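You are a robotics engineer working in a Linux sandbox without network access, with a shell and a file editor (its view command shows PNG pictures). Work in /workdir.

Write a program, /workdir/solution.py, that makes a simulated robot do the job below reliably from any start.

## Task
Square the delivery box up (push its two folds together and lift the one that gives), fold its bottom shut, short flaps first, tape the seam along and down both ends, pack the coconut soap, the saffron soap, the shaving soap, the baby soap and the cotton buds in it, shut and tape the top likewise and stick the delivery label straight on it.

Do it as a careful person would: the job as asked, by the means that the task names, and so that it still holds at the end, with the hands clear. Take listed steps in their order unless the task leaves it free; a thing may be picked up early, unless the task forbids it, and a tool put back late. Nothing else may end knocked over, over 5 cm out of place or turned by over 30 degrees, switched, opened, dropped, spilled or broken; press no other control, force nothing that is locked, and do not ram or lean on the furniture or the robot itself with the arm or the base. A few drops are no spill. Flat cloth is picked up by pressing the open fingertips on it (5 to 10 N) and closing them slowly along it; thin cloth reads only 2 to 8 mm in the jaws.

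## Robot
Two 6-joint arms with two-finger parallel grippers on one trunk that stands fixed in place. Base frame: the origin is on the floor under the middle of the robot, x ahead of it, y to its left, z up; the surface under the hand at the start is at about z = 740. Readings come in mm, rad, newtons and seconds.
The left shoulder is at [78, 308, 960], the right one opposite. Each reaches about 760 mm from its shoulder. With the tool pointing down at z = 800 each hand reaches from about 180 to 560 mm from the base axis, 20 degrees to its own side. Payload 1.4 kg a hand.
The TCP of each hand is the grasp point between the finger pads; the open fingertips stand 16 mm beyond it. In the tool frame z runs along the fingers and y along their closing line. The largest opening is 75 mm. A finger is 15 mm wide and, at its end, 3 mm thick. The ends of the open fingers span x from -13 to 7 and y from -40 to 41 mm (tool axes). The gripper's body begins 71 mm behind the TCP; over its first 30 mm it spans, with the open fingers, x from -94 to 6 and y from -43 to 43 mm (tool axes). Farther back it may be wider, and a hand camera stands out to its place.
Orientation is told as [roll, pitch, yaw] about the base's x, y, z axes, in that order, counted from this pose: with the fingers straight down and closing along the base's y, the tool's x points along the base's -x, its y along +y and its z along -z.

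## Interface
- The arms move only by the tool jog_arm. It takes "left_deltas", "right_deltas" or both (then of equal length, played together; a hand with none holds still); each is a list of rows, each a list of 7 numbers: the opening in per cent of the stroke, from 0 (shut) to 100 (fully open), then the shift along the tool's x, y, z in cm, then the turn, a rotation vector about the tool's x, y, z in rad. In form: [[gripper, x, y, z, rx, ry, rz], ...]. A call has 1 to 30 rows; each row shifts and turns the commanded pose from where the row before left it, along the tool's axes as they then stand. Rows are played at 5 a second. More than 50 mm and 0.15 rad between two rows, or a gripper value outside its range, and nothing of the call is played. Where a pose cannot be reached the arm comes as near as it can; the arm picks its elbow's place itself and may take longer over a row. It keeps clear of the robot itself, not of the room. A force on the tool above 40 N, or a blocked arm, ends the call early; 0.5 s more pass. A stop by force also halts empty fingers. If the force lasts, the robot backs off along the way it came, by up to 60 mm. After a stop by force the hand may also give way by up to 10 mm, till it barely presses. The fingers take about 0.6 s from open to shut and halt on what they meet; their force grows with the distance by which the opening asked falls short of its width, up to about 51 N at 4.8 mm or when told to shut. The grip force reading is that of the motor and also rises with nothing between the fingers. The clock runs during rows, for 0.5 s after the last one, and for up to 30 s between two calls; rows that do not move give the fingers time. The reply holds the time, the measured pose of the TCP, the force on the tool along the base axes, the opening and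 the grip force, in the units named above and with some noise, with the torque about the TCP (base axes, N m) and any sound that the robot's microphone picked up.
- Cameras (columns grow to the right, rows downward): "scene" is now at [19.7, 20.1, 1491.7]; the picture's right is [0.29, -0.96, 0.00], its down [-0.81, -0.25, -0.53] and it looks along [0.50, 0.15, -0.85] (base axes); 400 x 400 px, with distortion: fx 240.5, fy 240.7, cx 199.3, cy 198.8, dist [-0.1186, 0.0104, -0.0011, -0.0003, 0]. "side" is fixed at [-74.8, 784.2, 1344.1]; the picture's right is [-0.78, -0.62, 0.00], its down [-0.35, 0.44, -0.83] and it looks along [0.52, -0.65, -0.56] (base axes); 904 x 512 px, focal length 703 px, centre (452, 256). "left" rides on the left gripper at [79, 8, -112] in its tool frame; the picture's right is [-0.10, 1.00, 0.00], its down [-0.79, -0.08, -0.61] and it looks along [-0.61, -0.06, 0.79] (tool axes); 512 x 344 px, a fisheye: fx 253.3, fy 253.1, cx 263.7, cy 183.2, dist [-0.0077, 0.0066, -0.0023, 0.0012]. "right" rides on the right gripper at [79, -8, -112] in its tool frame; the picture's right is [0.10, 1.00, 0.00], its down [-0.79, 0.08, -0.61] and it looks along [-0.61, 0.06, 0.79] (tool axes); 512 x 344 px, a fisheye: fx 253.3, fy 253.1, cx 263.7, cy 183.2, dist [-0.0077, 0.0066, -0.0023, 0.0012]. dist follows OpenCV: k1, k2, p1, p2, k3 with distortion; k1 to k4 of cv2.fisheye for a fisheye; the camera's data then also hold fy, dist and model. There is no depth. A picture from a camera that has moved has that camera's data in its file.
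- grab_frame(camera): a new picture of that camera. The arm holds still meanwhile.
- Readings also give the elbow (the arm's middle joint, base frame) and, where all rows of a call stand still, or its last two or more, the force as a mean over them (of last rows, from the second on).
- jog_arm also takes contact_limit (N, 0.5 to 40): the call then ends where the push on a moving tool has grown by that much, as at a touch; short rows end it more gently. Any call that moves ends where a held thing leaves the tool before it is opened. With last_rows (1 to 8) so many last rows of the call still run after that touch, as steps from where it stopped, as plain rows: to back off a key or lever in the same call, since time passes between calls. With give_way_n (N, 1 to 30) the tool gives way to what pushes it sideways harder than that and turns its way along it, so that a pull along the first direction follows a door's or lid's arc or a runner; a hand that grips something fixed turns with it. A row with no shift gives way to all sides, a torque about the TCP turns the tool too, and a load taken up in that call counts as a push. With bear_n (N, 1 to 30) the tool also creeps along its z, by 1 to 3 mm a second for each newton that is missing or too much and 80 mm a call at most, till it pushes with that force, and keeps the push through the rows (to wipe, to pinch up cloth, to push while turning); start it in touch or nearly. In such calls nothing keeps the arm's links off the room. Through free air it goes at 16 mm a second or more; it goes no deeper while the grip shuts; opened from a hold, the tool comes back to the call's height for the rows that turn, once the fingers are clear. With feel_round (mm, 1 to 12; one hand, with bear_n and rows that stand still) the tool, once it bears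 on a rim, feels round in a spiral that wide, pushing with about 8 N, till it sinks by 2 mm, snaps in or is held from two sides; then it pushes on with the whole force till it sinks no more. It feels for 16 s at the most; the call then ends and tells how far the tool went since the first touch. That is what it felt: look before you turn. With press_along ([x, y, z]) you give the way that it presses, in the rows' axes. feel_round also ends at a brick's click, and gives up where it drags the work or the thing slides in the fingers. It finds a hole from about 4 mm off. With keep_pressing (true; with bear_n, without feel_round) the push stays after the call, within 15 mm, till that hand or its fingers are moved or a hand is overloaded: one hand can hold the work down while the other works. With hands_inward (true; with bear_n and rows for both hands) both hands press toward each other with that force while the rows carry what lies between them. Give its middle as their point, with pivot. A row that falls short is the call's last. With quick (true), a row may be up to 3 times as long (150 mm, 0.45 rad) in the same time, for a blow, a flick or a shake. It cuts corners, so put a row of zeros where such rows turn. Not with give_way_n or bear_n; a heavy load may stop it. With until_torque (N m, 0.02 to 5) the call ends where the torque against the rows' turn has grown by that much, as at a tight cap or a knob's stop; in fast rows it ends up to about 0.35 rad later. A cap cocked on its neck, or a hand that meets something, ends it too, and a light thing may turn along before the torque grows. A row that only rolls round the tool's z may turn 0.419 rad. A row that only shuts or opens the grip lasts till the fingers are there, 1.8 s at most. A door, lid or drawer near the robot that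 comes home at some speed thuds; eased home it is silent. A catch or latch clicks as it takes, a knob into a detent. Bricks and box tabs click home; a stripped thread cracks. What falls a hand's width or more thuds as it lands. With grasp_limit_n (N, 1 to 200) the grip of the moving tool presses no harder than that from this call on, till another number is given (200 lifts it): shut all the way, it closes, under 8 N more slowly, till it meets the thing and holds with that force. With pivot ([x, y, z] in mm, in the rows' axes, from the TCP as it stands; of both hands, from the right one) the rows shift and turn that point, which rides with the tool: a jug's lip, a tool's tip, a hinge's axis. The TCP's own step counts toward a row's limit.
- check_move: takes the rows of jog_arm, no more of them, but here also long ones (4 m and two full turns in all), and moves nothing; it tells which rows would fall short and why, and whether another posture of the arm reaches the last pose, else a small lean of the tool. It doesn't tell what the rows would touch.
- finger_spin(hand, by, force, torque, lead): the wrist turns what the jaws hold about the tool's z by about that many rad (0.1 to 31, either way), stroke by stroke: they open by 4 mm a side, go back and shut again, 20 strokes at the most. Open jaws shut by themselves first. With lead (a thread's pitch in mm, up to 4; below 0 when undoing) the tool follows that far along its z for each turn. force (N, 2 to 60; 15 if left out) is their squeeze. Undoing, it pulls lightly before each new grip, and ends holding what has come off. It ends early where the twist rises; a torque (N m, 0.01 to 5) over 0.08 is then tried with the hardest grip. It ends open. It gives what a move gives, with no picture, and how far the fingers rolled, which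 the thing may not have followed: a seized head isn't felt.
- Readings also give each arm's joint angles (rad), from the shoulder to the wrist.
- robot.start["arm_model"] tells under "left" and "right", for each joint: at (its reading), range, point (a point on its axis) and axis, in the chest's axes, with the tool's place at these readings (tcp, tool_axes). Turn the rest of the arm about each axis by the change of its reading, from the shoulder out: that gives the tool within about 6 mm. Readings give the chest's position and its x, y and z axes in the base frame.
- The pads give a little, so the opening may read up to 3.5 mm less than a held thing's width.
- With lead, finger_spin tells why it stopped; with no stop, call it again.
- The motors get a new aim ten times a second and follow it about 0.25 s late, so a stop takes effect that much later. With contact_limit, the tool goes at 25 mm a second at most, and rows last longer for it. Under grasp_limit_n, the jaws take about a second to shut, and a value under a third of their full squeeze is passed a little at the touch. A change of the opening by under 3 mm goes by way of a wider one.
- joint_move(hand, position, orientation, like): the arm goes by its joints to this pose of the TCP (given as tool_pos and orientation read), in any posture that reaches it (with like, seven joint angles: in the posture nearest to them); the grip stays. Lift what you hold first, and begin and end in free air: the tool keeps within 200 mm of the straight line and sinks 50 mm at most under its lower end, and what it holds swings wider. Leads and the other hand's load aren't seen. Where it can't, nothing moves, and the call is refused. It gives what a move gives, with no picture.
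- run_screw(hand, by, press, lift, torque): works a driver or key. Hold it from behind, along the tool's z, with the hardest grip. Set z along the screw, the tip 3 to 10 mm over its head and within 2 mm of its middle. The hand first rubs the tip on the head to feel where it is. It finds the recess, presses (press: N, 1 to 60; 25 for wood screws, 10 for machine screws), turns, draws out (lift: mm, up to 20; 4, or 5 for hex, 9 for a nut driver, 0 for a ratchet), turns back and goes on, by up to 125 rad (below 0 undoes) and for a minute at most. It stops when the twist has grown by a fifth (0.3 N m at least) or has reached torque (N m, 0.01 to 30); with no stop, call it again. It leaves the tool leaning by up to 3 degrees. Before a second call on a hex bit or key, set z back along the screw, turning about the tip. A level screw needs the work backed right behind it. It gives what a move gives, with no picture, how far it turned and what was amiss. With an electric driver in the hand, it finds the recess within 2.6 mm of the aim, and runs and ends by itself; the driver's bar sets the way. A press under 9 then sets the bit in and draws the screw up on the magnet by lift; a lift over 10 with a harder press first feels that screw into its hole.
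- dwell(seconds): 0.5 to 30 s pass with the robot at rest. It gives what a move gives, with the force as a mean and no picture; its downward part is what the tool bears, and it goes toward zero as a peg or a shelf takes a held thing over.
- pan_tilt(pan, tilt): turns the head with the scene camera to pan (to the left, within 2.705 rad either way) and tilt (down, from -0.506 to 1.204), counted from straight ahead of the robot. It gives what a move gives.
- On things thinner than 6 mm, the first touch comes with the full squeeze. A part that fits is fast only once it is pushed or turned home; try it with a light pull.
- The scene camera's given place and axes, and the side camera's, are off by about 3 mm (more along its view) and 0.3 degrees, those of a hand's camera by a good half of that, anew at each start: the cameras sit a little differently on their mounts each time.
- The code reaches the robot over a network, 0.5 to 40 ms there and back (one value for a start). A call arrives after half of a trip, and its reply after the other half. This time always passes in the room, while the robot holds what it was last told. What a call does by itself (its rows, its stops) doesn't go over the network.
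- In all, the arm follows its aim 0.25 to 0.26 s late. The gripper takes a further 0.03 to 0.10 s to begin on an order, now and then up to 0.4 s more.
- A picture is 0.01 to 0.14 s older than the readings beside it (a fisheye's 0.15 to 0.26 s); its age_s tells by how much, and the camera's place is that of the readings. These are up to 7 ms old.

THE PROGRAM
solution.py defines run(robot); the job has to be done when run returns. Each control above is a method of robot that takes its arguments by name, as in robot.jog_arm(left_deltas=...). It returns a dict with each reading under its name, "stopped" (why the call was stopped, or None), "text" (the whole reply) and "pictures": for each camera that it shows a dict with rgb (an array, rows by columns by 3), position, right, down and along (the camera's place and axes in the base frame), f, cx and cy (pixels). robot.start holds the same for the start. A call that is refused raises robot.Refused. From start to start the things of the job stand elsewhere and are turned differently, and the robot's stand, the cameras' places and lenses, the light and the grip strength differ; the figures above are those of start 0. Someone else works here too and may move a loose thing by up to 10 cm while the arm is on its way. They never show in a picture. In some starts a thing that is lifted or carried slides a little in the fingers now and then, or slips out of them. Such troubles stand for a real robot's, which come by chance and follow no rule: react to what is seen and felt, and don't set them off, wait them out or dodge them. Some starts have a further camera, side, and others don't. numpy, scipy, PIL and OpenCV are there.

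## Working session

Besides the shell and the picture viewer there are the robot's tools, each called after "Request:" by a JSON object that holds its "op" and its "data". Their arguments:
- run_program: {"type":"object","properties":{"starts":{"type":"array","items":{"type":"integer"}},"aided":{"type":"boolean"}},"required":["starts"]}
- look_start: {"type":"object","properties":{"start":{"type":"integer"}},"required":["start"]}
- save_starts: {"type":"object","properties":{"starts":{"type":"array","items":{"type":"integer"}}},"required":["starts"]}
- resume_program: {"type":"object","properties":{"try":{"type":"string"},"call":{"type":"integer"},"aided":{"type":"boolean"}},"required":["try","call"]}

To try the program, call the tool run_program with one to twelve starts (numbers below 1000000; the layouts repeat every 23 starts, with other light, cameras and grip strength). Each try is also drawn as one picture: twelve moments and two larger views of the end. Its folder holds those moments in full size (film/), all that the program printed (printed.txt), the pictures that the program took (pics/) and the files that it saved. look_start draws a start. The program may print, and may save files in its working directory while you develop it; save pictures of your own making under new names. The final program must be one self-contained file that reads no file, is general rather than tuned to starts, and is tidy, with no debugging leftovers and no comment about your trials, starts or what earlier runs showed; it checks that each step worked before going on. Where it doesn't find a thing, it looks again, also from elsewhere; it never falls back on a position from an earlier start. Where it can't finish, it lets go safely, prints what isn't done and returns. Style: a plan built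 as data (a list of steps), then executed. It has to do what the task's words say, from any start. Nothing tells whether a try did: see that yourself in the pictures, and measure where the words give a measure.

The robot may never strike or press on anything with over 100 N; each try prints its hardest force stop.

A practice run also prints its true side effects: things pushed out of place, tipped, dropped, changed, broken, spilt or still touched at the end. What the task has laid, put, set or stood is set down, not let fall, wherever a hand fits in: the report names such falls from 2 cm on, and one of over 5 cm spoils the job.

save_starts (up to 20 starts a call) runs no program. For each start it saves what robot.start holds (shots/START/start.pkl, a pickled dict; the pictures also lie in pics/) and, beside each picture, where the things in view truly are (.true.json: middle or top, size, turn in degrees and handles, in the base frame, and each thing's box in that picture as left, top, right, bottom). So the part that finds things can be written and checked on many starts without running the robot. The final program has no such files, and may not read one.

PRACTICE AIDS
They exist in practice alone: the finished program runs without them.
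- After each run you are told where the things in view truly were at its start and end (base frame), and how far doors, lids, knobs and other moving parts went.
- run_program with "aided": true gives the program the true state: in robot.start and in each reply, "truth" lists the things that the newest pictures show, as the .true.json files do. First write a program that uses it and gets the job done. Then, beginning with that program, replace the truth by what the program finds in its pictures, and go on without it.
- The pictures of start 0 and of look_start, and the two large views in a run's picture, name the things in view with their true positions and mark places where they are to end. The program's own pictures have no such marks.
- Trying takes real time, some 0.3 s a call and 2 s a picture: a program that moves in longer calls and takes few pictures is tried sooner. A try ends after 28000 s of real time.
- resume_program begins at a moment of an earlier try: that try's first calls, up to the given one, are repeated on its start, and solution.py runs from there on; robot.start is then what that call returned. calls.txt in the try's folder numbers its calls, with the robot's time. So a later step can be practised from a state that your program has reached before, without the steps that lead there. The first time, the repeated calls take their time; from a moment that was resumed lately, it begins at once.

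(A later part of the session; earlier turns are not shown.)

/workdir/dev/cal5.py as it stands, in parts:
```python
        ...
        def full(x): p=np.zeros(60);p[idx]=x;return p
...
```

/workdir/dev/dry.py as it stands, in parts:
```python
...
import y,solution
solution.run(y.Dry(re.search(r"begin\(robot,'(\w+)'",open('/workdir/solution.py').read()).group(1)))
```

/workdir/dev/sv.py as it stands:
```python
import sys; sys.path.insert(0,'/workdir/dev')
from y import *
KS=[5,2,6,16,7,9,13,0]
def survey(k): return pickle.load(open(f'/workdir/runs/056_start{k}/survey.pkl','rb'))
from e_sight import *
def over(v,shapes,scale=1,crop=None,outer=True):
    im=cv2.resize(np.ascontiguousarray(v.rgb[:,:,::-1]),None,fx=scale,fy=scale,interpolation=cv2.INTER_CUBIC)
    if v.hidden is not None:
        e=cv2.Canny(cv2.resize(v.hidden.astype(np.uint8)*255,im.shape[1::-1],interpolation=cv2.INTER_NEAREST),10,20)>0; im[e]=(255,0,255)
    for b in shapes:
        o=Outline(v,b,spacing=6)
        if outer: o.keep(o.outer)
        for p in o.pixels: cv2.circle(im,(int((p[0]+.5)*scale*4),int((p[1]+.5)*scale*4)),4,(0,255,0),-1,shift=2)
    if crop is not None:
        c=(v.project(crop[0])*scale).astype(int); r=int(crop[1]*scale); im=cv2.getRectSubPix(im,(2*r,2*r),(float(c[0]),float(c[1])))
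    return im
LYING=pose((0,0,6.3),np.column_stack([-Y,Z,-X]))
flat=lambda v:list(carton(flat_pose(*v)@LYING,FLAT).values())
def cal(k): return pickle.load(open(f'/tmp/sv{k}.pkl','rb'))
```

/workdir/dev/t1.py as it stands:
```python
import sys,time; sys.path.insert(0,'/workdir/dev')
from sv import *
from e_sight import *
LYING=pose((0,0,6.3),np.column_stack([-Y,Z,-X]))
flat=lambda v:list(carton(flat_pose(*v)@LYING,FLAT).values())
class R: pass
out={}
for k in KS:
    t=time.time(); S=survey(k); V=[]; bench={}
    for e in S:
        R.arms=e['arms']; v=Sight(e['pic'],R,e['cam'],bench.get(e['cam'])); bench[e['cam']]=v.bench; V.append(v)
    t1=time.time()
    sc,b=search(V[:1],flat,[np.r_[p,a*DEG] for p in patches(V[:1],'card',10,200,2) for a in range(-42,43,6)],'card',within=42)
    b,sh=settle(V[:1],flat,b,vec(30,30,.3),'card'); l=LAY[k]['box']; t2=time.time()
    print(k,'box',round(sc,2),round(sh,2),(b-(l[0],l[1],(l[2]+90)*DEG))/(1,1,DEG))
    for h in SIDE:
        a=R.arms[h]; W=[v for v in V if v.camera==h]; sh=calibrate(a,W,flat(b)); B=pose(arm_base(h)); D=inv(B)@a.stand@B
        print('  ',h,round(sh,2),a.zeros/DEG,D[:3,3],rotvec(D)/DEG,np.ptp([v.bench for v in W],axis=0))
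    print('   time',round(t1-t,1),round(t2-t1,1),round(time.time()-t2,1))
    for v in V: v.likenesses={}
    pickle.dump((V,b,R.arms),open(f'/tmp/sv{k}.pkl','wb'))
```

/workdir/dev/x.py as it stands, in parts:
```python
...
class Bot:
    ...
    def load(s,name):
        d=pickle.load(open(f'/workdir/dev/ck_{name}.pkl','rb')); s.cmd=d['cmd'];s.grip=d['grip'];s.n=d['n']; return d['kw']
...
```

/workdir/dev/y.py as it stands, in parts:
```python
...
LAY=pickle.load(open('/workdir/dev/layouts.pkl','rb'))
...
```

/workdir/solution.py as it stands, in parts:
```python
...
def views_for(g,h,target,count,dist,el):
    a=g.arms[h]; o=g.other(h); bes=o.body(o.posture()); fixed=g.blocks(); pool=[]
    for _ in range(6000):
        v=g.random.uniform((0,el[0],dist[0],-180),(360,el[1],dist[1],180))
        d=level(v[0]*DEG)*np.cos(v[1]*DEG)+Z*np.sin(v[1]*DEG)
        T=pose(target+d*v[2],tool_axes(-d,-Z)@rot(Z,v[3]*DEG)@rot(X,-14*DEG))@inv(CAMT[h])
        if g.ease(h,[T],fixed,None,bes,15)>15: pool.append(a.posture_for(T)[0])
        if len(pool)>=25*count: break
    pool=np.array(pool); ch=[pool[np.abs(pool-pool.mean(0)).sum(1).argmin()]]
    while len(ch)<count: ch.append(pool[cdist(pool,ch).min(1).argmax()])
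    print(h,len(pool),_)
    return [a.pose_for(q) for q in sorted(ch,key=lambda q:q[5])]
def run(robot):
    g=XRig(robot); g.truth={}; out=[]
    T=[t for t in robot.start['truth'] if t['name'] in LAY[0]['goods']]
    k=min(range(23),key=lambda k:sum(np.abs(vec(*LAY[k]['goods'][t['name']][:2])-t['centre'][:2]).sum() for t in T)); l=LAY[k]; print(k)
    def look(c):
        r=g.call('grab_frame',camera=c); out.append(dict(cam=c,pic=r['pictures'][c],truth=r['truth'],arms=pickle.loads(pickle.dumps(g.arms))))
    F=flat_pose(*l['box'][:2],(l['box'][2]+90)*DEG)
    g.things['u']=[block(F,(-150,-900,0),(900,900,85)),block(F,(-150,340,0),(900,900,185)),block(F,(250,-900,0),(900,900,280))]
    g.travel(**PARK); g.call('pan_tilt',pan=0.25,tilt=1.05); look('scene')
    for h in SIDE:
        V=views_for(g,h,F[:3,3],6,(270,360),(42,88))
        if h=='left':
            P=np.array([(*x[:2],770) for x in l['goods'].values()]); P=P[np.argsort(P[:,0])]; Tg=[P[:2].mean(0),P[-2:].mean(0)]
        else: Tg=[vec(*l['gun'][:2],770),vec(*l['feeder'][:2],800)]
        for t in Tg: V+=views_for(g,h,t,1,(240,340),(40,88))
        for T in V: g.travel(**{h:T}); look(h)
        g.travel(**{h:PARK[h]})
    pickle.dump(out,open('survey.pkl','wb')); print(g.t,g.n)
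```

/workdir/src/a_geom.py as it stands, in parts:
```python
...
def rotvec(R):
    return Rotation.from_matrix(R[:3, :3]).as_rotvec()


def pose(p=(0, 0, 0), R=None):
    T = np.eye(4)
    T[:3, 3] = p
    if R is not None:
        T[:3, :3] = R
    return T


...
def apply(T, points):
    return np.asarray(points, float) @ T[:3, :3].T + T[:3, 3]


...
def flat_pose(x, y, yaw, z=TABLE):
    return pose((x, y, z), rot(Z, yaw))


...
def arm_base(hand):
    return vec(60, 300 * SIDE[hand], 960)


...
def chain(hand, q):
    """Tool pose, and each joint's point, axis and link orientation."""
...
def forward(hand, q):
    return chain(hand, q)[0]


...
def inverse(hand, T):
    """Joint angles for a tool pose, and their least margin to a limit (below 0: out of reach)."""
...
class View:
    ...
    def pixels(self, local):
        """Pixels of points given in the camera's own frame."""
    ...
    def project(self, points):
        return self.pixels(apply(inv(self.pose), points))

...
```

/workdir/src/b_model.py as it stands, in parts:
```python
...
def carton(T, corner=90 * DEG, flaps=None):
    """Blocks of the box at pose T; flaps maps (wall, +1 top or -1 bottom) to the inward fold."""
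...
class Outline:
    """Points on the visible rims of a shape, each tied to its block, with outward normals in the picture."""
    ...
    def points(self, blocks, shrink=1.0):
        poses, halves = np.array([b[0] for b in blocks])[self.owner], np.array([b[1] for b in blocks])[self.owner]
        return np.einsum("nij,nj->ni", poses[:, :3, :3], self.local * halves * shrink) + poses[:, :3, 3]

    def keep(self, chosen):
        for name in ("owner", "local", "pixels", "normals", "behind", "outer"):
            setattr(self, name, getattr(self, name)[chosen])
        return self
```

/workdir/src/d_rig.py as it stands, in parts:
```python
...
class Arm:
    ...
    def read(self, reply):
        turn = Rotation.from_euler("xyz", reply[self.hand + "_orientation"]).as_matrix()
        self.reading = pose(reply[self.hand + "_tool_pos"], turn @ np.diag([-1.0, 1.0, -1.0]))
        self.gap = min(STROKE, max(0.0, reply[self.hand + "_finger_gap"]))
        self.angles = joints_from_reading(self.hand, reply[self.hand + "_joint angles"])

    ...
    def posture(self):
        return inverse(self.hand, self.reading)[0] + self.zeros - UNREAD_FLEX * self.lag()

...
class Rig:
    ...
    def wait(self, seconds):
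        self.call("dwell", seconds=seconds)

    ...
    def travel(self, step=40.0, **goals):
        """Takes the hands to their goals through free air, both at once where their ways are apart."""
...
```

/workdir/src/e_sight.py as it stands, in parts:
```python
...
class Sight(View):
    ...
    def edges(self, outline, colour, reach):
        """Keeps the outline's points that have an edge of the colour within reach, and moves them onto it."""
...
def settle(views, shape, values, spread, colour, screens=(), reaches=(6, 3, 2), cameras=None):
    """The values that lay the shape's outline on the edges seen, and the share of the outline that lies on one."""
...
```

```bash
cd /workdir && cat > dev/t3.py <<'E'
import sys,time; sys.path.insert(0,'/workdir/dev')
from sv import *
def grav(h,q):
    T,P,A,Fr=chain(h,q)
    ms=[(1,1.47,(P[1]+P[2])/2),(2,0.98,(P[2]+P[3])/2),(3,0.47,P[4]),(4,0.4,P[4]+Fr[4]@X*30),(5,0.7,P[4]+Fr[5]@vec(80,0,-12))]
    return np.array([sum(np.cross((c-P[j])/1000,-Z*9.81*m)@A[j] for k,m,c in ms if k>=j) for j in range(6)])
D=lambda p:pose(p[:3],rot(p[3:6]/300,1))
if not os.path.exists('/tmp/pv.pkl'):
  out=[]
  for k in KS:
    V,b,A=cal(k); B=flat(b); l=LAY[k]['box']; C=flat_pose(l[0],l[1],(l[2]+90)*DEG)@inv(flat_pose(*b))
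    for h in SIDE:
        W=[v for v in V if v.camera==h]; Q=np.array([inverse(h,PARK[h])[0]]+[v.angles for v in W]); d=np.diff(Q,axis=0)
        for v,dd in zip(W,d):
            P=v.pose.copy(); x,sh=settle([v],lambda _:B,np.zeros(6),np.full(6,20.),'card',reaches=(8,4,2.5,2.5),cameras=lambda x:[P@D(x)])
            o=Outline(v,B); o=v.edges(o.keep(o.outer),'card',2.5); pts=o.points(B); P=v.pose
            if len(pts)<50: continue
            f=lambda x:((v.pixels(apply(inv(P@D(x)),pts))-o.pixels)*o.normals).sum(1)+x[6]
            r=least_squares(f,np.zeros(7),loss='cauchy',f_scale=.7)
            out.append(dict(k=k,h=h,q=v.angles,d=dd,g=grav(h,v.angles),mount=v.mount,P=C@P@D(r.x),bias=r.x[6],H=r.jac.T@r.jac,sh=sh,res=np.median(abs(r.fun))))
  pickle.dump(out,open('/tmp/pv.pkl','wb'))
E=[e for e in pickle.load(open('/tmp/pv.pkl','rb')) if e['sh']>.8]; print(len(E),np.percentile([[e['sh'],e['res'],e['bias']] for e in E],[10,50,90],axis=0).T)
def cam(e,x):
    B=pose(arm_base(e['h'])); return B@pose(x[6:9],rot(x[9:12]*DEG,1))@inv(B)@forward(e['h'],e['q']+x[:6]*DEG)@e['mount']@pose(x[12:15],rot(x[15:18]*DEG,1))
def r(e,x): d=inv(e['P'])@cam(e,x); return e['W']@np.r_[d[:3,3],rotvec(d)*300,x[18]-e['bias']]
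arms=sorted({(e['k'],e['h']) for e in E}); Z0={a:cal(a[0])[2][a[1]].zeros/DEG for a in arms}
for e in E:
    e['W']=np.linalg.inv(np.linalg.cholesky(np.linalg.inv(e['H']+1e-4*np.eye(7))*1.0+np.diag([0.4]*6+[.1])**2)); x0=np.r_[Z0[e['k'],e['h']],np.zeros(13)]
    r0=r(e,x0); e['J']=np.column_stack([(r(e,x0+s*1e-3)-r0)/1e-3 for s in np.eye(19)]); e['r']=r0-e['J']@x0
feat=dict(flex=lambda e:e['J'][:,:6]*e['g'],play=lambda e:e['J'][:,:6]*np.tanh(e['g']/.03),play2=lambda e:e['J'][:,:6]*np.tanh(e['g']/.3),dirn=lambda e:e['J'][:,:6]*np.tanh(e['d']/.05),lag=lambda e:e['J'][:,:6]*e['d']/abs(e['d']).max(),
  gain=lambda e:e['J'][:,:6]*(e['q']-[0,.6,1.3,.8,0,0]),mount=lambda e:e['J'][:,12:18]*[3,3,3,.5,.5,.5],s2=lambda e:np.c_[e['J'][:,:6]*np.sin(2*e['q']),e['J'][:,:6]*np.cos(2*e['q'])],
  base=lambda e:e['J'][:,:11]*[.7,.7,.7,3,2,4,10,5,4,.6,.6],bias=lambda e:e['J'][:,18:])
def fit(shared,own,show=False):
    S=[np.hstack([feat[n](e) for n in shared]) for e in E]; O=[np.hstack([feat[n](e)*(1 if n=='base' else .4) for n in own]) for e in E]; m=O[0].shape[1]; n=S[0].shape[1]
    A=np.zeros((7*len(E),n+m*len(arms)))
    for i,e in enumerate(E): j=arms.index((e['k'],e['h'])); A[7*i:7*i+7,:n]=S[i]; A[7*i:7*i+7,n+j*m:n+j*m+m]=O[i]
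    y=np.concatenate([e['r'] for e in E]); K=np.linalg.inv(A.T@A+np.eye(A.shape[1])); x=-K@A.T@y; res=A@x+y
    loo=np.concatenate([np.linalg.solve(np.eye(7)-A[i:i+7]@K@A[i:i+7].T,res[i:i+7]) for i in range(0,len(y),7)])
    print(shared[2:],own[1:],'rms %.2f loo %.2f'%(res.std(),loo.std()),x[11:n])
    if show: print(x[:11]*[.7,.7,.7,3,2,4,10,5,4,.6,.6]); X_=x[n:].reshape(-1,m); print((X_[:,:11]*[.7,.7,.7,3,2,4,10,5,4,.6,.6]).round(1)); print(X_[:,11:].std(0)*.4)
for s in ([],['flex'],['play'],['play2'],['dirn'],['lag'],['gain'],['mount'],['flex','play','lag']): fit(['base','bias']+s,['base'])
for s in ('flex','play','dirn','lag','gain','mount','s2','bias'): fit(['base','bias','flex','play','lag'],['base',s],s=='mount')
E
python3 dev/t3.py
```

```text
112 [[ 0.88  0.94  0.98]
 [ 0.06  0.19  0.24]
 [-3.47 -0.04  1.47]]
[] [] rms 2.04 loo 2.90 [-0.31]
['flex'] [] rms 1.85 loo 2.61 [-0.38  0.    0.04 -0.06  0.6   0.9   1.11]
['play'] [] rms 1.92 loo 2.76 [-0.27  0.    0.31  0.36  0.18  0.17  0.01]
['play2'] [] rms 1.85 loo 2.66 [-0.35  0.    0.59  0.29  0.29  0.4   0.35]
['dirn'] [] rms 1.81 loo 2.63 [-0.39 -0.19  0.04  0.05 -0.16 -0.12 -0.14]
['lag'] [] rms 1.81 loo 2.61 [-0.44 -0.35 -0.09 -0.11 -0.37 -0.27 -0.18]
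['gain'] [] rms 1.84 loo 2.60 [-0.46 -0.36  0.   -0.12 -0.62 -0.61 -0.03]
['mount'] [] rms 1.92 loo 2.75 [-0.41  1.03  0.13 -0.48 -0.51 -1.58  1.93]
['flex', 'play', 'lag'] [] rms 1.66 loo 2.39 [-0.56  0.    0.01 -0.09  0.35  1.02 -0.21  0.    0.74  0.29  0.09 -0.03  0.06 -0.33 -0.18 -0.16 -0.15 -0.12 -0.2 ]
['flex', 'play', 'lag'] ['flex'] rms 1.57 loo 2.60 [-0.58  0.    0.03 -0.17  0.52  0.97 -0.2   0.    0.49  0.5   0.07 -0.03  0.04 -0.33 -0.23 -0.19 -0.16 -0.11 -0.2 ]
['flex', 'play', 'lag'] ['play'] rms 1.57 loo 2.51 [-0.57  0.    0.02 -0.1   0.41  0.98 -0.29  0.    0.64  0.29  0.09 -0.04  0.04 -0.32 -0.18 -0.14 -0.09 -0.14 -0.16]
['flex', 'play', 'lag'] ['dirn'] rms 1.47 loo 2.87 [-0.59  0.    0.03 -0.11  0.53  1.19 -0.36  0.    0.63  0.38  0.05 -0.09  0.08 -0.11 -0.3  -0.41 -0.34 -0.23 -0.12]
['flex', 'play', 'lag'] ['lag'] rms 1.46 loo 2.75 [-0.61  0.    0.03 -0.13  0.48  1.11 -0.48  0.    0.45  0.53  0.06 -0.06  0.06 -0.33 -0.33 -0.33 -0.29 -0.11 -0.24]
['flex', 'play', 'lag'] ['gain'] rms 1.54 loo 2.62 [-0.6   0.   -0.02 -0.13  0.54  1.12 -0.41  0.    0.84  0.47  0.07 -0.02  0.07 -0.31 -0.16 -0.14 -0.14 -0.11 -0.22]
['flex', 'play', 'lag'] ['mount'] rms 1.38 loo 2.22 [-0.61  0.    0.01 -0.11  0.3   0.72 -0.05  0.    0.7   0.25  0.1   0.03  0.08 -0.32 -0.21 -0.16 -0.19 -0.1  -0.2 ]
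[-0.13  0.34  0.12  0.29  0.26 -0.33  1.32 -0.13 -0.74 -0.01 -1.  ]
[[  0.2  -0.8  -0.2   4.6  -0.1   3.1  18.3  -2.7  -8.4  -0.4   0.2]
 [ -0.2   0.5  -0.   -2.2   0.6  -1.7  -9.6  -0.1  -0.   -0.1  -0.6]
 [  0.   -0.1   0.4  -0.6   0.4  -1.4  -0.1   0.9   2.7   0.2  -0.1]
 [  0.2  -0.2   0.3  -0.5  -1.4  -3.1  -3.8   3.6   1.3  -0.1  -0.2]
 [ -0.5  -0.4   0.7  -0.9  -0.5  -4.6  -0.9   5.6  -2.4   0.1  -0.4]
 [ -0.5   0.1  -0.1  -0.4   1.9  -0.7  -4.1  -3.3  -3.4  -0.   -0.5]
 [  0.6   0.6  -0.5   3.2  -0.3  -1.8  10.1   0.8   0.9   0.2  -0. ]
 [  0.3  -0.1  -0.5  -4.1   0.5  -5.3 -16.1  -0.7   1.7  -0.2   0.1]
 [  0.5  -0.3  -0.3  -0.9  -2.6   1.7  -4.1   6.1   1.9   0.2   0.4]
 [ -0.8  -0.4   0.2   1.3   2.1   4.9   3.3  -5.4  -2.4  -0.3   0.2]
 [ -1.    0.4  -0.3  -0.9   1.1  -1.6  -1.5   2.   -1.5  -0.6  -0.3]
 [ -0.1  -0.8   0.7   4.3  -0.2   2.8  19.3  -0.5  -2.5  -0.3   0.5]
 [  1.3  -0.3  -0.1   2.3  -1.7   0.5   7.5  -1.2   3.    0.6   0.4]
 [  1.2   1.   -0.1  -2.9  -2.6   2.  -10.2  -3.2   3.5   0.7  -0.4]
 [ -0.9  -0.2   0.5  -0.6   1.9   4.6   0.4   0.6   2.3  -0.2   0.1]
 [ -0.4   1.2  -0.5  -1.4   1.2   0.3  -7.2  -2.6   2.7   0.2  -0.5]]
[0.19 0.38 0.65 0.22 0.18 0.14]
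['flex', 'play', 'lag'] ['s2'] rms 1.38 loo 3.33 [-0.65  0.   -0.02 -0.23  0.5   1.01  0.21  0.    0.87  0.78  0.04 -0.03  0.01 -0.35 -0.23 -0.27 -0.23 -0.13 -0.2 ]
['flex', 'play', 'lag'] ['bias'] rms 1.62 loo 2.39 [-0.54  0.    0.02 -0.09  0.34  1.01 -0.2   0.    0.62  0.36  0.09 -0.02  0.06 -0.32 -0.2  -0.18 -0.17 -0.11 -0.2 ]
```

```bash
cd /workdir && cat > dev/t4.py <<'E'
import sys,time; sys.path.insert(0,'/workdir/dev')
from sv import *
D=lambda p:pose(p[:3],rot(p[3:6]/300,1))
rows=[]
for k in KS[::2]:
    V,b,A=cal(k); B=flat(b); F=flat_pose(*b)
    for v in V[1:7]+V[9:15]:
        P=v.pose.copy(); x,sh=settle([v],lambda _:B,np.zeros(6),np.full(6,20.),'card',reaches=(8,4,2.5,2.5),cameras=lambda x:[P@D(x)])
        o=Outline(v,B); o=v.edges(o.keep(o.outer),'card',4); pts=o.points(B)
        r=((o.pixels-v.project(pts))*o.normals).sum(1)*np.linalg.norm(pts-v.pose[:3,3],axis=1)/253
        rows+=[np.c_[o.owner,apply(inv(F),pts),r]]
R=np.vstack(rows); names=list(carton(np.eye(4)))
for i,n in enumerate(names):
    for side,m in (('far',R[:,1]>117.9),('near',R[:,1]<-117.9),('L',(R[:,2]>160)&(abs(R[:,1])<117.9)),('R',(R[:,2]<-160)&(abs(R[:,1])<117.9))):
        q=R[m&(R[:,0]==i)]
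        if len(q)>30: print(n,side,len(q),q[:,1:4].mean(0).round(1),np.percentile(q[:,4],[20,50,80]))
E
python3 dev/t4.py
```

```text
front L 67 [ -4.6 170.9   0.7] [-0.52  0.    0.97]
('front', 1) near 626 [-121.8   78.3    1.5] [-0.35  0.    0.28]
('front', 1) L 43 [-83.8 167.6   0. ] [-0.96 -0.28  0.  ]
('front', -1) far 269 [121.9  94.8   2.6] [-2.   -0.44  0.  ]
right R 60 [   0.  -171.1    5.4] [-0.28  0.    0.29]
('right', 1) R 43 [ -82.7 -167.8    5.3] [-1.05 -0.72 -0.37]
back R 480 [   2.5 -170.8   12.1] [0.   0.27 0.58]
('back', 1) near 922 [-121.8  -65.9   11.2] [-0.31  0.    0.33]
('back', 1) R 287 [ -81.2 -167.6   12.1] [-0.41  0.    0.  ]
('back', -1) far 1101 [121.8 -66.1  12.5] [-0.29  0.    0.31]
('back', -1) R 294 [  81.2 -167.6   12.3] [-0.33  0.    0.  ]
left L 548 [  3.2 170.9   6.9] [0.   0.26 0.47]
('left', 1) near 174 [-118.3   90.7   10.3] [-0.41  0.    0.44]
('left', 1) L 280 [-81.5 167.8   7. ] [-0.41  0.    0.  ]
('left', -1) far 545 [118.3 100.7   9.9] [-0.34  0.    0.35]
('left', -1) L 346 [ 81.  167.8   7.2] [-0.39  0.    0.  ]
```

```bash
cd /workdir && python3 - <<'E'
s=open('solution.py').read()
s=s.replace("views_for(g,h,F[:3,3],6,(270,360),(42,88))","views_for(g,h,F[:3,3],12,(280,400),(40,88))")
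s=s.replace("        for T in V: g.travel(**{h:T}); look(h)","""        for i,T in enumerate(V):
            g.travel(**{h:T})
            if i<2: v0=g.look(h); q0=g.arms[h].posture()
            g.wait(1); look(h)
            if i<2:
                a,b=(cv2.cvtColor(np.ascontiguousarray(x),cv2.COLOR_RGB2GRAY)[20:150,130:380].astype(np.float32) for x in (v0.rgb,out[-1]['pic']['rgb']))
                print(np.round(cv2.phaseCorrelate(a,b,cv2.createHanningWindow(a.shape[::-1],cv2.CV_32F))[0],1),(g.arms[h].posture()-q0)/DEG)""").replace("    print(h,len(pool),_)\n","")
open('solution.py','w').write(s)
E
```

```text
(no output)
```

Request:
{"op": "run_program", "data": {"starts": [3,18,21,22], "aided": true}}

```text
start 3: the program ran to its end; ended at 140 s after 94 calls; force stops 0; side effects: none; picture: runs/057_start3/film.png
truly, at the start (base frame, mm): delivery box middle [456.0, 154.0, 742.0], turned -72.0 degrees; coconut soap middle [397.0, 326.0, 766.0], turned 149.0 degrees; delivery box inside top [414.0, 140.0, 814.0], turned -72.0 degrees; saffron soap middle [521.0, 324.0, 766.0], turned -137.0 degrees; shaving soap middle [620.0, 418.0, 760.0], turned 144.0 degrees; baby soap middle [467.0, 402.0, 764.0], turned -5.0 degrees; cotton buds middle [623.0, 218.0, 762.0], turned -128.0 degrees; delivery label middle [390.0, -182.0, 815.0], turned -75.0 degrees; delivery box back bottom flap middle [418.0, -6.0, 750.0], turned to 0.0 degrees (shut 90.0, open 0.0); delivery box front bottom flap middle [374.0, 127.0, 742.0], turned to 0.0 degrees (shut 90.0, open 0.0); delivery box left bottom flap middle [368.0, 157.0, 748.0], turned to 0.0 degrees (shut 90.0, open 0.0); delivery box left wall middle [447.0, 183.0, 748.0], turned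 to 2.0 degrees (shut 90.0, open 0.0); display hook middle [402.0, 492.0, 751.0], turned -87.0 degrees; label feeder middle [427.0, -172.0, 777.0], turned -75.0 degrees; delivery box back wall middle [500.0, 21.0, 750.0], turned to 178.0 degrees (shut 90.0, open 0.0); delivery box left top flap middle [525.0, 208.0, 748.0], turned to 0.0 degrees (shut 90.0, open 0.0)
truly, at the end (base frame, mm): delivery box middle [456.0, 154.0, 742.0], turned -72.0 degrees; coconut soap middle [397.0, 326.0, 766.0], turned 149.0 degrees; delivery box inside top [414.0, 140.0, 814.0], turned -72.0 degrees; saffron soap middle [521.0, 324.0, 766.0], turned -137.0 degrees; shaving soap middle [620.0, 418.0, 760.0], turned 144.0 degrees; baby soap middle [467.0, 402.0, 764.0], turned -5.0 degrees; cotton buds middle [623.0, 218.0, 762.0], turned -128.0 degrees; delivery label middle [390.0, -182.0, 815.0], turned -75.0 degrees; display hook middle [402.0, 492.0, 751.0], turned -87.0 degrees; display hook middle [402.0, 553.0, 751.0], turned -92.0 degrees; pink face cloth middle [431.0, -471.0, 760.0], its own corners [[365.0, -403.0, 748.0], [356.0, -530.0, 744.0], [508.0, -547.0, 745.0], [509.0, -369.0, 743.0]], 33% lying open; display hook middle [402.0, 609.0, 751.0], turned -88.0 degrees; red price ticket middle [515.0, 485.0, 755.0], turned -87.0 degrees; thumb nut middle [515.0, 555.0, 747.0], turned -90.0 degrees; thumb nut middle [515.0, 610.0, 747.0], turned -90.0 degrees; cross bar middle [340.0, 810.0, 752.0], turned -89.0 degrees
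truly, parts that move: delivery box back bottom flap turns from 90 (shut) to 0 (open) degrees: 0 at the start, 0 to 0 on the way, 0 at the end; delivery box front bottom flap turns from 90 (shut) to 0 (open) degrees: 0 at the start, 0 to 0 on the way, 0 at the end; delivery box left bottom flap turns from 90 (shut) to 0 (open) degrees: 0 at the start, 0 to 0 on the way, 0 at the end; delivery box left wall turns from 90 (shut) to 0 (open) degrees: 2 at the start, 2 to 2 on the way, 2 at the end; delivery box back wall turns from 90 (shut) to 0 (open) degrees: 178 at the start, 178 to 178 on the way, 178 at the end; delivery box left top flap turns from 90 (shut) to 0 (open) degrees: 0 at the start, 0 to 0 on the way, 0 at the end; delivery box front top flap turns from 90 (shut) to 0 (open) degrees: 0 at the start, 0 to 0 on the way, 0 at the end; delivery box right wall turns from 90 (shut) to 0 (open) degrees: 2 at the start, 2 to 2 on the way, 2 at the end
3
[-0.4  0.7] [ 0.    0.02  0.02 -0.03  0.    0.  ]
[-0.   0.6] [ 0.03  0.03 -0.07  0.06  0.    0.03]
[ 0. -0.] [ 0.02  0.   -0.09  0.17 -0.09  0.14]
[-0.3  0.5] [ 0.02  0.01  0.04 -0.05 -0.06 -0.02]
139.9 94

start 18: the program ran to its end; ended at 139 s after 94 calls; force stops 0; side effects: none; picture: runs/057_start18/film.png
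truly, at the start (base frame, mm): delivery box middle [488.0, 178.0, 742.0], turned -80.0 degrees; coconut soap middle [405.0, 412.0, 766.0], turned 115.0 degrees; delivery box inside top [444.0, 170.0, 814.0], turned -80.0 degrees; saffron soap middle [305.0, 161.0, 766.0], turned -100.0 degrees; shaving soap middle [481.0, 344.0, 760.0], turned -115.0 degrees; baby soap middle [358.0, 320.0, 764.0], turned -85.0 degrees; cotton buds middle [569.0, 410.0, 762.0], turned -6.0 degrees; delivery label middle [400.0, -200.0, 815.0], turned -95.0 degrees; delivery box back bottom flap middle [427.0, 25.0, 750.0], turned to 0.0 degrees (shut 90.0, open 0.0); delivery box front bottom flap middle [403.0, 163.0, 742.0], turned to 0.0 degrees (shut 90.0, open 0.0); delivery box left bottom flap middle [401.0, 193.0, 749.0], turned to 0.0 degrees (shut 90.0, open 0.0); display hook middle [402.0, 609.0, 751.0], turned -88.0 degrees; display hook middle [402.0, 554.0, 751.0], turned -92.0 degrees; cross bar middle [340.0, 810.0, 752.0], turned -89.0 degrees; delivery box back wall middle [512.0, 40.0, 750.0], turned to 178.0 degrees (shut 90.0, open 0.0); display hook middle [402.0, 492.0, 751.0], turned -87.0 degrees
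truly, at the end (base frame, mm): delivery box middle [488.0, 178.0, 742.0], turned -80.0 degrees; coconut soap middle [405.0, 412.0, 766.0], turned 115.0 degrees; delivery box inside top [444.0, 170.0, 814.0], turned -80.0 degrees; saffron soap middle [305.0, 161.0, 766.0], turned -100.0 degrees; shaving soap middle [481.0, 344.0, 760.0], turned -115.0 degrees; baby soap middle [358.0, 320.0, 764.0], turned -85.0 degrees; cotton buds middle [569.0, 410.0, 762.0], turned -6.0 degrees; delivery label middle [400.0, -200.0, 815.0], turned -95.0 degrees; display hook middle [402.0, 492.0, 751.0], turned -87.0 degrees; pink face cloth middle [431.0, -471.0, 760.0], its own corners [[366.0, -403.0, 748.0], [357.0, -530.0, 744.0], [509.0, -547.0, 745.0], [509.0, -369.0, 743.0]], 33% lying open; display hook middle [402.0, 554.0, 751.0], turned -92.0 degrees; display hook middle [402.0, 609.0, 751.0], turned -88.0 degrees; red price ticket middle [515.0, 485.0, 755.0], turned -87.0 degrees; thumb nut middle [515.0, 555.0, 747.0], turned -90.0 degrees; thumb nut middle [515.0, 610.0, 747.0], turned -90.0 degrees; cross bar middle [340.0, 810.0, 752.0], turned -89.0 degrees
truly, parts that move: delivery box back bottom flap turns from 90 (shut) to 0 (open) degrees: 0 at the start, 0 to 0 on the way, 0 at the end; delivery box front bottom flap turns from 90 (shut) to 0 (open) degrees: 0 at the start, 0 to 0 on the way, 0 at the end; delivery box left bottom flap turns from 90 (shut) to 0 (open) degrees: 0 at the start, 0 to 0 on the way, 0 at the end; delivery box back wall turns from 90 (shut) to 0 (open) degrees: 178 at the start, 178 to 178 on the way, 178 at the end; delivery box left wall turns from 90 (shut) to 0 (open) degrees: 2 at the start, 2 to 2 on the way, 2 at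 the end; delivery box back top flap turns from 90 (shut) to 0 (open) degrees: 0 at the start, 0 to 0 on the way, 0 at the end; delivery box front top flap turns from 90 (shut) to 0 (open) degrees: 0 at the start, 0 to 0 on the way, 0 at the end; delivery box left top flap turns from 90 (shut) to 0 (open) degrees: 0 at the start, 0 to 0 on the way, 0 at the end
18
[-0.1  1.2] [-0.05  0.01  0.03 -0.05  0.   -0.05]
[-0.2  0.8] [ 0.02 -0.    0.03 -0.03 -0.01  0.02]
[0.1 0.4] [ 0.04  0.17 -0.33  0.39 -0.04  0.22]
[0.9 0.8] [-0.05 -0.22  0.14 -0.12  0.23 -0.1 ]
138.5 94

start 21: the program ran to its end; ended at 152 s after 94 calls; force stops 0; side effects: none; picture: runs/057_start21/film.png
truly, at the start (base frame, mm): delivery box middle [420.0, 161.0, 742.0], turned -112.0 degrees; coconut soap middle [290.0, 397.0, 766.0], turned -101.0 degrees; delivery box inside top [379.0, 177.0, 813.0], turned -112.0 degrees; saffron soap middle [409.0, 412.0, 766.0], turned -76.0 degrees; shaving soap middle [479.0, 397.0, 760.0], turned -64.0 degrees; baby soap middle [584.0, 90.0, 764.0], turned -70.0 degrees; cotton buds middle [571.0, 302.0, 762.0], turned -162.0 degrees; delivery label middle [335.0, -185.0, 815.0], turned -99.0 degrees; pink face cloth middle [381.0, -471.0, 760.0], its own corners [[315.0, -403.0, 748.0], [306.0, -530.0, 744.0], [458.0, -547.0, 745.0], [459.0, -369.0, 743.0]], 33% lying open; label feeder middle [373.0, -191.0, 777.0], turned -99.0 degrees; display hook middle [352.0, 609.0, 751.0], turned -88.0 degrees; display hook middle [352.0, 553.0, 751.0], turned -92.0 degrees; cross bar middle [290.0, 810.0, 752.0], turned -89.0 degrees; display hook middle [352.0, 492.0, 751.0], turned -87.0 degrees; header sign middle [348.0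, 810.0, 778.0], turned -91.0 degrees; thumb nut middle [465.0, 610.0, 747.0], turned -90.0 degrees
truly, at the end (base frame, mm): delivery box middle [420.0, 161.0, 742.0], turned -112.0 degrees; coconut soap middle [290.0, 397.0, 766.0], turned -101.0 degrees; delivery box inside top [379.0, 177.0, 813.0], turned -112.0 degrees; saffron soap middle [409.0, 412.0, 766.0], turned -76.0 degrees; shaving soap middle [479.0, 397.0, 760.0], turned -64.0 degrees; baby soap middle [584.0, 90.0, 764.0], turned -70.0 degrees; cotton buds middle [571.0, 302.0, 762.0], turned -162.0 degrees; delivery label middle [335.0, -185.0, 815.0], turned -99.0 degrees; pink face cloth middle [381.0, -471.0, 760.0], its own corners [[315.0, -403.0, 748.0], [306.0, -530.0, 744.0], [458.0, -547.0, 745.0], [459.0, -369.0, 743.0]], 33% lying open; display hook middle [352.0, 492.0, 751.0], turned -87.0 degrees; display hook middle [352.0, 553.0, 751.0], turned -92.0 degrees; display hook middle [352.0, 609.0, 751.0], turned -88.0 degrees; red price ticket middle [465.0, 485.0, 755.0], turned -87.0 degrees; thumb nut middle [465.0, 555.0, 747.0], turned -90.0 degrees; thumb nut middle [465.0, 610.0, 747.0], turned -90.0 degrees; square upright middle [555.0, 525.0, 828.0], turned -90.0 degrees
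truly, parts that move: delivery box front bottom flap turns from 90 (shut) to 0 (open) degrees: 0 at the start, 0 to 0 on the way, 0 at the end; delivery box left bottom flap turns from 90 (shut) to 0 (open) degrees: 0 at the start, 0 to 0 on the way, 0 at the end; delivery box back bottom flap turns from 90 (shut) to 0 (open) degrees: 0 at the start, 0 to 0 on the way, 0 at the end; delivery box right bottom flap turns from 90 (shut) to 0 (open) degrees: -0 at the start, -0 to -0 on the way, -0 at the end; delivery box left wall turns from 90 (shut) to 0 (open) degrees: 2 at the start, 2 to 2 on the way, 2 at the end; delivery box back wall turns from 90 (shut) to 0 (open) degrees: 178 at the start, 178 to 178 on the way, 178 at the end; delivery box right wall turns from 90 (shut) to 0 (open) degrees: 2 at the start, 2 to 2 on the way, 2 at the end; delivery box front top flap turns from 90 (shut) to 0 (open) degrees: 0 at the start, 0 to 0 on the way, 0 at the end
21
[-0.5  2.1] [ 0.   -0.01 -0.    0.03  0.05  0.04]
[ 0.5 -0.6] [-0.06  0.05 -0.1  -0.08  0.19  0.1 ]
[-0.1 -0.4] [ 0.01 -0.01  0.    0.   -0.04  0.05]
[0.7 0.2] [ 0.01 -0.16  0.27 -0.24  0.02 -0.07]
152.2 94

start 22: the program ran to its end; ended at 148 s after 94 calls; force stops 0; side effects: none; picture: runs/057_start22/film.png
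truly, at the start (base frame, mm): coconut soap middle [384.0, 378.0, 766.0], turned 27.0 degrees; delivery box inside top [460.0, 97.0, 813.0], turned -90.0 degrees; saffron soap middle [499.0, 268.0, 766.0], turned 88.0 degrees; shaving soap middle [411.0, 297.0, 760.0], turned -120.0 degrees; baby soap middle [669.0, 244.0, 764.0], turned -116.0 degrees; cotton buds middle [674.0, 98.0, 762.0], turned 150.0 degrees; delivery label middle [383.0, -209.0, 815.0], turned -89.0 degrees; delivery box back bottom flap middle [419.0, -43.0, 751.0], turned to 0.0 degrees (shut 90.0, open 0.0); label feeder middle [421.0, -208.0, 777.0], turned -89.0 degrees; delivery box front bottom flap middle [418.0, 97.0, 742.0], turned to 0.0 degrees (shut 90.0, open 0.0); delivery box back wall middle [505.0, -43.0, 751.0], turned to 178.0 degrees (shut 90.0, open 0.0); delivery box left bottom flap middle [422.0, 127.0, 748.0], turned to 0.0 degrees (shut 90.0, open 0.0); display hook middle [452.0, 442.0, 751.0], turned -87.0 degrees; delivery box left wall middle [504.0, 127.0, 748.0], turned to 2.0 degrees (shut 90.0, open 0.0); delivery box back top flap middle [591.0, -42.0, 751.0], turned to 0.0 degrees (shut 90.0, open 0.0); display hook middle [452.0, 503.0, 751.0], turned -92.0 degrees
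truly, at the end (base frame, mm): delivery box middle [504.0, 97.0, 742.0], turned -90.0 degrees; coconut soap middle [384.0, 378.0, 766.0], turned 27.0 degrees; delivery box inside top [460.0, 97.0, 813.0], turned -90.0 degrees; saffron soap middle [499.0, 268.0, 766.0], turned 88.0 degrees; shaving soap middle [411.0, 297.0, 760.0], turned -120.0 degrees; baby soap middle [669.0, 244.0, 764.0], turned -116.0 degrees; cotton buds middle [674.0, 98.0, 762.0], turned 150.0 degrees; delivery label middle [383.0, -209.0, 815.0], turned -89.0 degrees; pink face cloth middle [481.0, -521.0, 760.0], its own corners [[415.0, -453.0, 748.0], [406.0, -580.0, 744.0], [558.0, -597.0, 745.0], [559.0, -419.0, 743.0]], 33% lying open; display hook middle [452.0, 503.0, 751.0], turned -92.0 degrees; display hook middle [452.0, 559.0, 751.0], turned -88.0 degrees; display hook middle [452.0, 442.0, 751.0], turned -87.0 degrees; cross bar middle [390.0, 760.0, 752.0], turned -89.0 degrees; header sign middle [448.0, 760.0, 778.0], turned -91.0 degrees; thumb nut middle [565.0, 505.0, 747.0], turned -90.0 degrees; thumb nut middle [565.0, 560.0, 747.0], turned -90.0 degrees
truly, parts that move: delivery box back bottom flap turns from 90 (shut) to 0 (open) degrees: 0 at the start, 0 to 0 on the way, 0 at the end; delivery box front bottom flap turns from 90 (shut) to 0 (open) degrees: 0 at the start, 0 to 0 on the way, 0 at the end; delivery box back wall turns from 90 (shut) to 0 (open) degrees: 178 at the start, 178 to 178 on the way, 178 at the end; delivery box left bottom flap turns from 90 (shut) to 0 (open) degrees: 0 at the start, 0 to 0 on the way, 0 at the end; delivery box left wall turns from 90 (shut) to 0 (open) degrees: 2 at the start, 2 to 2 on the way, 2 at the end;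 delivery box back top flap turns from 90 (shut) to 0 (open) degrees: 0 at the start, 0 to 0 on the way, 0 at the end; delivery box left top flap turns from 90 (shut) to 0 (open) degrees: 0 at the start, 0 to 0 on the way, 0 at the end; delivery box front top flap turns from 90 (shut) to 0 (open) degrees: 0 at the start, 0 to 0 on the way, 0 at the end
22
[-3.5  0.9] [ 0.02  0.21 -0.19  0.34 -0.12  0.16]
[-0.2  1. ] [ 0.02  0.02  0.04  0.01 -0.03 -0.03]
[ 0.5 -0.1] [-0.   -0.2   0.27 -0.27  0.02 -0.16]
[0.9 1.2] [-0.   -0.01  0.04 -0.03  0.   -0.  ]
147.9 94
```

```bash
cd /workdir && python3 - <<'E'
s=open('dev/sv.py').read()
s=s.replace("KS=[5,2,6,16,7,9,13,0]","KS=eval(os.environ.get('KS','[5,2,6,16,7,9,13,0,3,18,21,22]'))").replace("pickle.load(open(f'/workdir/runs/056_start{k}/survey.pkl','rb'))","pickle.load(open(glob.glob(f'/workdir/runs/05[67]_start{k}/survey.pkl')[0],'rb'))")
open('dev/sv.py','w').write(s)
s=open('dev/t3.py').read()
s=s.replace("r=least_squares(f,np.zeros(7)","r=least_squares(lambda x:np.r_[f(x),[x[6]]*50],np.zeros(7)")
open('dev/t3.py','w').write(s)
E
export KS=[3,18,21,22]; python3 dev/t1.py | grep -v time; rm /tmp/pv.pkl; python3 dev/t3.py
```

```text
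3 box 0.88 0.88 [-4.35 -1.74  0.68]
   left 0.79 [ 0.47 -0.79  1.51  0.2  -0.05 -0.35] [-2.83 -2.98 -3.98] [-0.02 -0.87  0.  ] [0.03 0.   0.21]
   right 0.84 [ 0.81  0.27 -0.09 -1.61 -1.73 -4.27] [-11.72  -1.11   2.6 ] [-0.61 -0.56  0.  ] [0.03 0.01 0.26]
18 box 0.83 0.87 [ 6.65 -5.04 -0.21]
   left 0.55 [ 0.24 -0.85  0.3   1.32 -0.05  0.55] [14.25 -7.32  5.18] [0.49 0.96 0.  ] [0.04 0.01 0.13]
   right 0.85 [ 0.16  0.9   0.29 -1.7  -1.66  3.05] [-2.07 -3.49  2.16] [-0.31 -0.86  0.  ] [0.03 0.01 0.15]
21 box 0.95 0.98 [0.96 9.   0.21]
   left 0.77 [ 0.46  0.07 -0.31  1.61  0.4   3.26] [ 2.75  7.64 -5.94] [-0.43 -0.76  0.  ] [0.04 0.01 0.18]
   right 0.73 [-0.18 -0.38  0.73 -1.57  0.64 -0.28] [-3.39  6.78  3.52] [-1.31 -0.41  0.  ] [0.03 0.   0.14]
22 box 0.96 0.94 [ 0.17 -0.31  0.81]
   left 0.76 [-0.97 -0.49  0.9  -0.86 -0.59 -1.51] [ 2.09 10.51 -1.29] [ 0.78 -0.63  0.  ] [0.03 0.01 0.21]
   right 0.6 [-0.78 -0.69  0.8  -0.11  2.   -3.53] [-1.54  0.23  1.73] [-0.95 -0.26  0.  ] [0.03 0.01 0.25]
105 [[ 0.84  0.92  0.98]
 [ 0.01  0.02  0.23]
 [-0.02  0.    0.02]]
[] [] rms 1.77 loo 2.10 [-0.04]
['flex'] [] rms 1.57 loo 1.88 [-0.04  0.    0.04 -0.02  0.54  0.76  0.82]
['play'] [] rms 1.64 loo 1.95 [-0.03  0.    0.67 -0.12  0.22  0.16  0.04]
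['play2'] [] rms 1.57 loo 1.86 [-0.03  0.    0.9  -0.14  0.34  0.37  0.34]
['dirn'] [] rms 1.67 loo 2.04 [-0.04 -0.08  0.1   0.11 -0.06  0.   -0.02]
['lag'] [] rms 1.70 loo 2.06 [-0.04 -0.09  0.16  0.07 -0.14  0.04 -0.04]
['gain'] [] rms 1.65 loo 1.99 [-0.03  0.01  0.17  0.02 -0.34 -0.37 -0.05]
['mount'] [] rms 1.58 loo 1.89 [-0.02 -0.83  0.01 -0.79 -0.61  1.74 -2.09]
['flex', 'play', 'lag'] [] rms 1.50 loo 1.84 [-0.04  0.    0.02 -0.01  0.42  0.53  0.75  0.    0.8  -0.34  0.12  0.1   0.   -0.11  0.16  0.14  0.13  0.08 -0.02]
['flex', 'play', 'lag'] ['flex'] rms 1.43 loo 1.89 [-0.04  0.    0.03 -0.01  0.43  0.55  0.75  0.    0.64 -0.26  0.1   0.1  -0.   -0.11  0.11  0.11  0.12  0.09  0.  ]
['flex', 'play', 'lag'] ['play'] rms 1.46 loo 1.88 [-0.04  0.    0.02 -0.01  0.41  0.53  0.68  0.    0.72 -0.29  0.08  0.1   0.01 -0.1   0.16  0.15  0.15  0.09 -0.  ]
['flex', 'play', 'lag'] ['dirn'] rms 1.36 loo 1.92 [-0.04  0.    0.02  0.    0.43  0.54  0.45  0.    0.8  -0.36  0.09  0.11  0.01 -0.02  0.21  0.09  0.14  0.09  0.04]
['flex', 'play', 'lag'] ['lag'] rms 1.38 loo 1.91 [-0.04  0.    0.02 -0.02  0.44  0.52  0.38  0.    0.75 -0.31  0.1   0.12  0.01 -0.11  0.18  0.18  0.16  0.1  -0.03]
['flex', 'play', 'lag'] ['gain'] rms 1.41 loo 1.89 [-0.04  0.    0.07 -0.    0.34  0.64  0.78  0.    0.35 -0.38  0.1   0.09  0.01 -0.17  0.08  0.06  0.06  0.05  0.02]
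['flex', 'play', 'lag'] ['mount'] rms 0.96 loo 1.26 [-0.03  0.    0.01  0.    0.29  0.34  1.07  0.    0.87 -0.38  0.15  0.1   0.03 -0.12  0.2   0.2   0.16  0.06  0.  ]
[-0.05  0.43 -0.19 -0.02 -0.18 -0.1  -1.96  0.53 -0.56 -0.04 -0.97]
[[ -0.3  -0.3  -0.    1.5   0.3  -0.6   6.7   4.8  -1.3  -0.3   0. ]
 [  0.3   0.7  -0.8  -1.6  -1.7  -4.1 -11.2   1.1   3.6   0.2  -0.1]
 [  0.1  -0.1   0.    1.3   0.3   0.7   5.6   0.2  -1.5  -0.2   0. ]
 [  0.5   0.3  -0.1  -1.3  -1.5   3.1  -5.7  -2.6  -0.2   0.2  -0.3]
 [  0.2   0.3  -0.1   1.1   0.6   3.1   4.8  -2.9  -0.3  -0.1  -0.3]
 [  0.   -0.3   0.   -0.4   0.5   0.1  -1.   -4.8  -0.9   0.    0. ]
 [ -0.2  -0.4   0.4  -0.4  -0.4   0.2   0.6   5.1  -0.    0.    0. ]
 [ -0.7   0.1   0.4  -0.2   1.7  -2.6  -1.9  -0.3   0.1   0.1  -0.3]]
[0.23 0.24 0.56 0.17 0.2  0.09]
['flex', 'play', 'lag'] ['s2'] rms 1.33 loo 2.06 [-0.03  0.    0.1  -0.05  0.53  0.48  0.95  0.    0.2  -0.27  0.01  0.1  -0.02 -0.15  0.07  0.03  0.07  0.08  0.02]
['flex', 'play', 'lag'] ['bias'] rms 1.49 loo 1.84 [-0.04  0.    0.02 -0.01  0.42  0.53  0.75  0.    0.79 -0.33  0.12  0.1   0.   -0.11  0.16  0.14  0.13  0.08 -0.02]
```

```bash
cd /workdir && python3 - <<'E'
s=open('dev/t3.py').read()
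s=s.replace("r=least_squares(lambda x:np.r_[f(x),[x[6]]*50],np.zeros(7)","r=least_squares(lambda x:np.r_[f(x),[x[6]*.3]],np.zeros(7)")
s=s.replace("f=lambda x:((v.pixels(apply(inv(P@D(x)),pts))-o.pixels)*o.normals).sum(1)+x[6]","f=lambda x:(((v.pixels(apply(inv(P@D(x)),pts))-v.centre)*(1+x[6]/100)+v.centre-o.pixels)*o.normals).sum(1)")
s=s.replace("*[3,3,3,.5,.5,.5]","*[4,4,8,.6,.6,.4]")
s=s[:s.index("for s in ([],")]+"""
for s in ([],['flex'],['play'],['play2'],['dirn'],['flex','play'],['flex','play','dirn']): fit(['base','bias']+s,['base','mount'])
for s in ('flex','play','dirn','gain','s2','bias'): fit(['base','bias','flex','play','dirn'],['base','mount',s],s=='bias')
"""
open('dev/t3.py','w').write(s)
E
export KS=[3,18,21,22]; rm /tmp/pv.pkl; python3 dev/t3.py
```

```text
105 [[ 0.84  0.92  0.98]
 [ 0.05  0.19  0.24]
 [-1.36  0.1   2.25]]
[] ['mount'] rms 1.26 loo 1.60 [-0.42]
['flex'] ['mount'] rms 1.17 loo 1.51 [-0.32  0.    0.02 -0.01  0.42  0.55  1.76]
['play'] ['mount'] rms 1.17 loo 1.49 [-0.33  0.    0.65 -0.03  0.19  0.09  0.1 ]
['play2'] ['mount'] rms 1.14 loo 1.46 [-0.31  0.    0.79 -0.05  0.29  0.24  0.68]
['dirn'] ['mount'] rms 1.18 loo 1.53 [-0.38 -0.09  0.06  0.05 -0.04  0.   -0.02]
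['flex', 'play'] ['mount'] rms 1.14 loo 1.46 [-0.3   0.    0.01 -0.02  0.25  0.46  1.73  0.    0.67 -0.03  0.14  0.03  0.01]
['flex', 'play', 'dirn'] ['mount'] rms 1.07 loo 1.39 [-0.24  0.    0.    0.    0.25  0.37  1.27  0.    0.87 -0.32  0.13  0.07  0.04 -0.09  0.06  0.08  0.04  0.03 -0.02]
['flex', 'play', 'dirn'] ['mount', 'flex'] rms 1.05 loo 1.44 [-0.23  0.    0.    0.01  0.26  0.41  1.23  0.    0.88 -0.35  0.12  0.06  0.04 -0.09  0.07  0.08  0.05  0.03 -0.02]
['flex', 'play', 'dirn'] ['mount', 'play'] rms 1.05 loo 1.41 [-0.25  0.    0.    0.    0.24  0.37  1.23  0.    0.84 -0.3   0.11  0.07  0.04 -0.08  0.06  0.08  0.05  0.03 -0.02]
['flex', 'play', 'dirn'] ['mount', 'dirn'] rms 1.02 loo 1.46 [-0.22  0.    0.    0.    0.25  0.4   1.06  0.    0.87 -0.31  0.12  0.07  0.04 -0.09  0.06  0.08  0.05  0.02 -0.02]
['flex', 'play', 'dirn'] ['mount', 'gain'] rms 0.96 loo 1.38 [-0.11  0.    0.06  0.04  0.24  0.62  1.32  0.    0.65 -0.78  0.13  0.07  0.06 -0.11  0.05  0.04  0.02  0.01 -0.03]
['flex', 'play', 'dirn'] ['mount', 's2'] rms 0.94 loo 1.48 [-0.14  0.    0.04 -0.03  0.46  0.2   1.43  0.    0.67 -0.38  0.11  0.08  0.03 -0.1   0.03  0.02  0.02  0.03 -0.03]
['flex', 'play', 'dirn'] ['mount', 'bias'] rms 1.06 loo 1.40 [-0.25  0.    0.    0.    0.25  0.37  1.28  0.    0.87 -0.31  0.13  0.07  0.04 -0.09  0.06  0.08  0.04  0.02 -0.02]
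[-0.07  0.43 -0.15 -0.05 -0.18 -0.1  -1.8   0.78 -0.78 -0.03 -1.  ]
[[ -0.3  -0.2   0.    1.3   0.3  -0.6   7.2   4.5  -1.1  -0.3  -0. ]
 [  0.2   0.6  -0.8  -1.5  -1.7  -4.3 -11.8   2.1   2.6   0.2   0. ]
 [  0.1  -0.   -0.    1.4   0.3   0.6   5.6   0.2  -1.5  -0.2  -0. ]
 [  0.3   0.3   0.   -1.4  -1.5   2.9  -6.6  -1.3  -0.6   0.3  -0.3]
 [  0.2   0.4  -0.2   1.1   0.6   3.1   4.7  -3.   -0.1  -0.1  -0.3]
 [  0.3  -0.3  -0.   -0.4   0.5   0.5   0.3  -6.4  -0.6  -0.1  -0.1]
 [ -0.1  -0.3   0.3  -0.4  -0.4   0.3   0.5   4.6   0.4   0.    0. ]
 [ -0.7  -0.    0.5  -0.2   1.8  -2.5  -1.9  -0.    0.1   0.   -0.3]]
[0.18 0.2  0.24 0.13 0.19 0.08 0.26]
```

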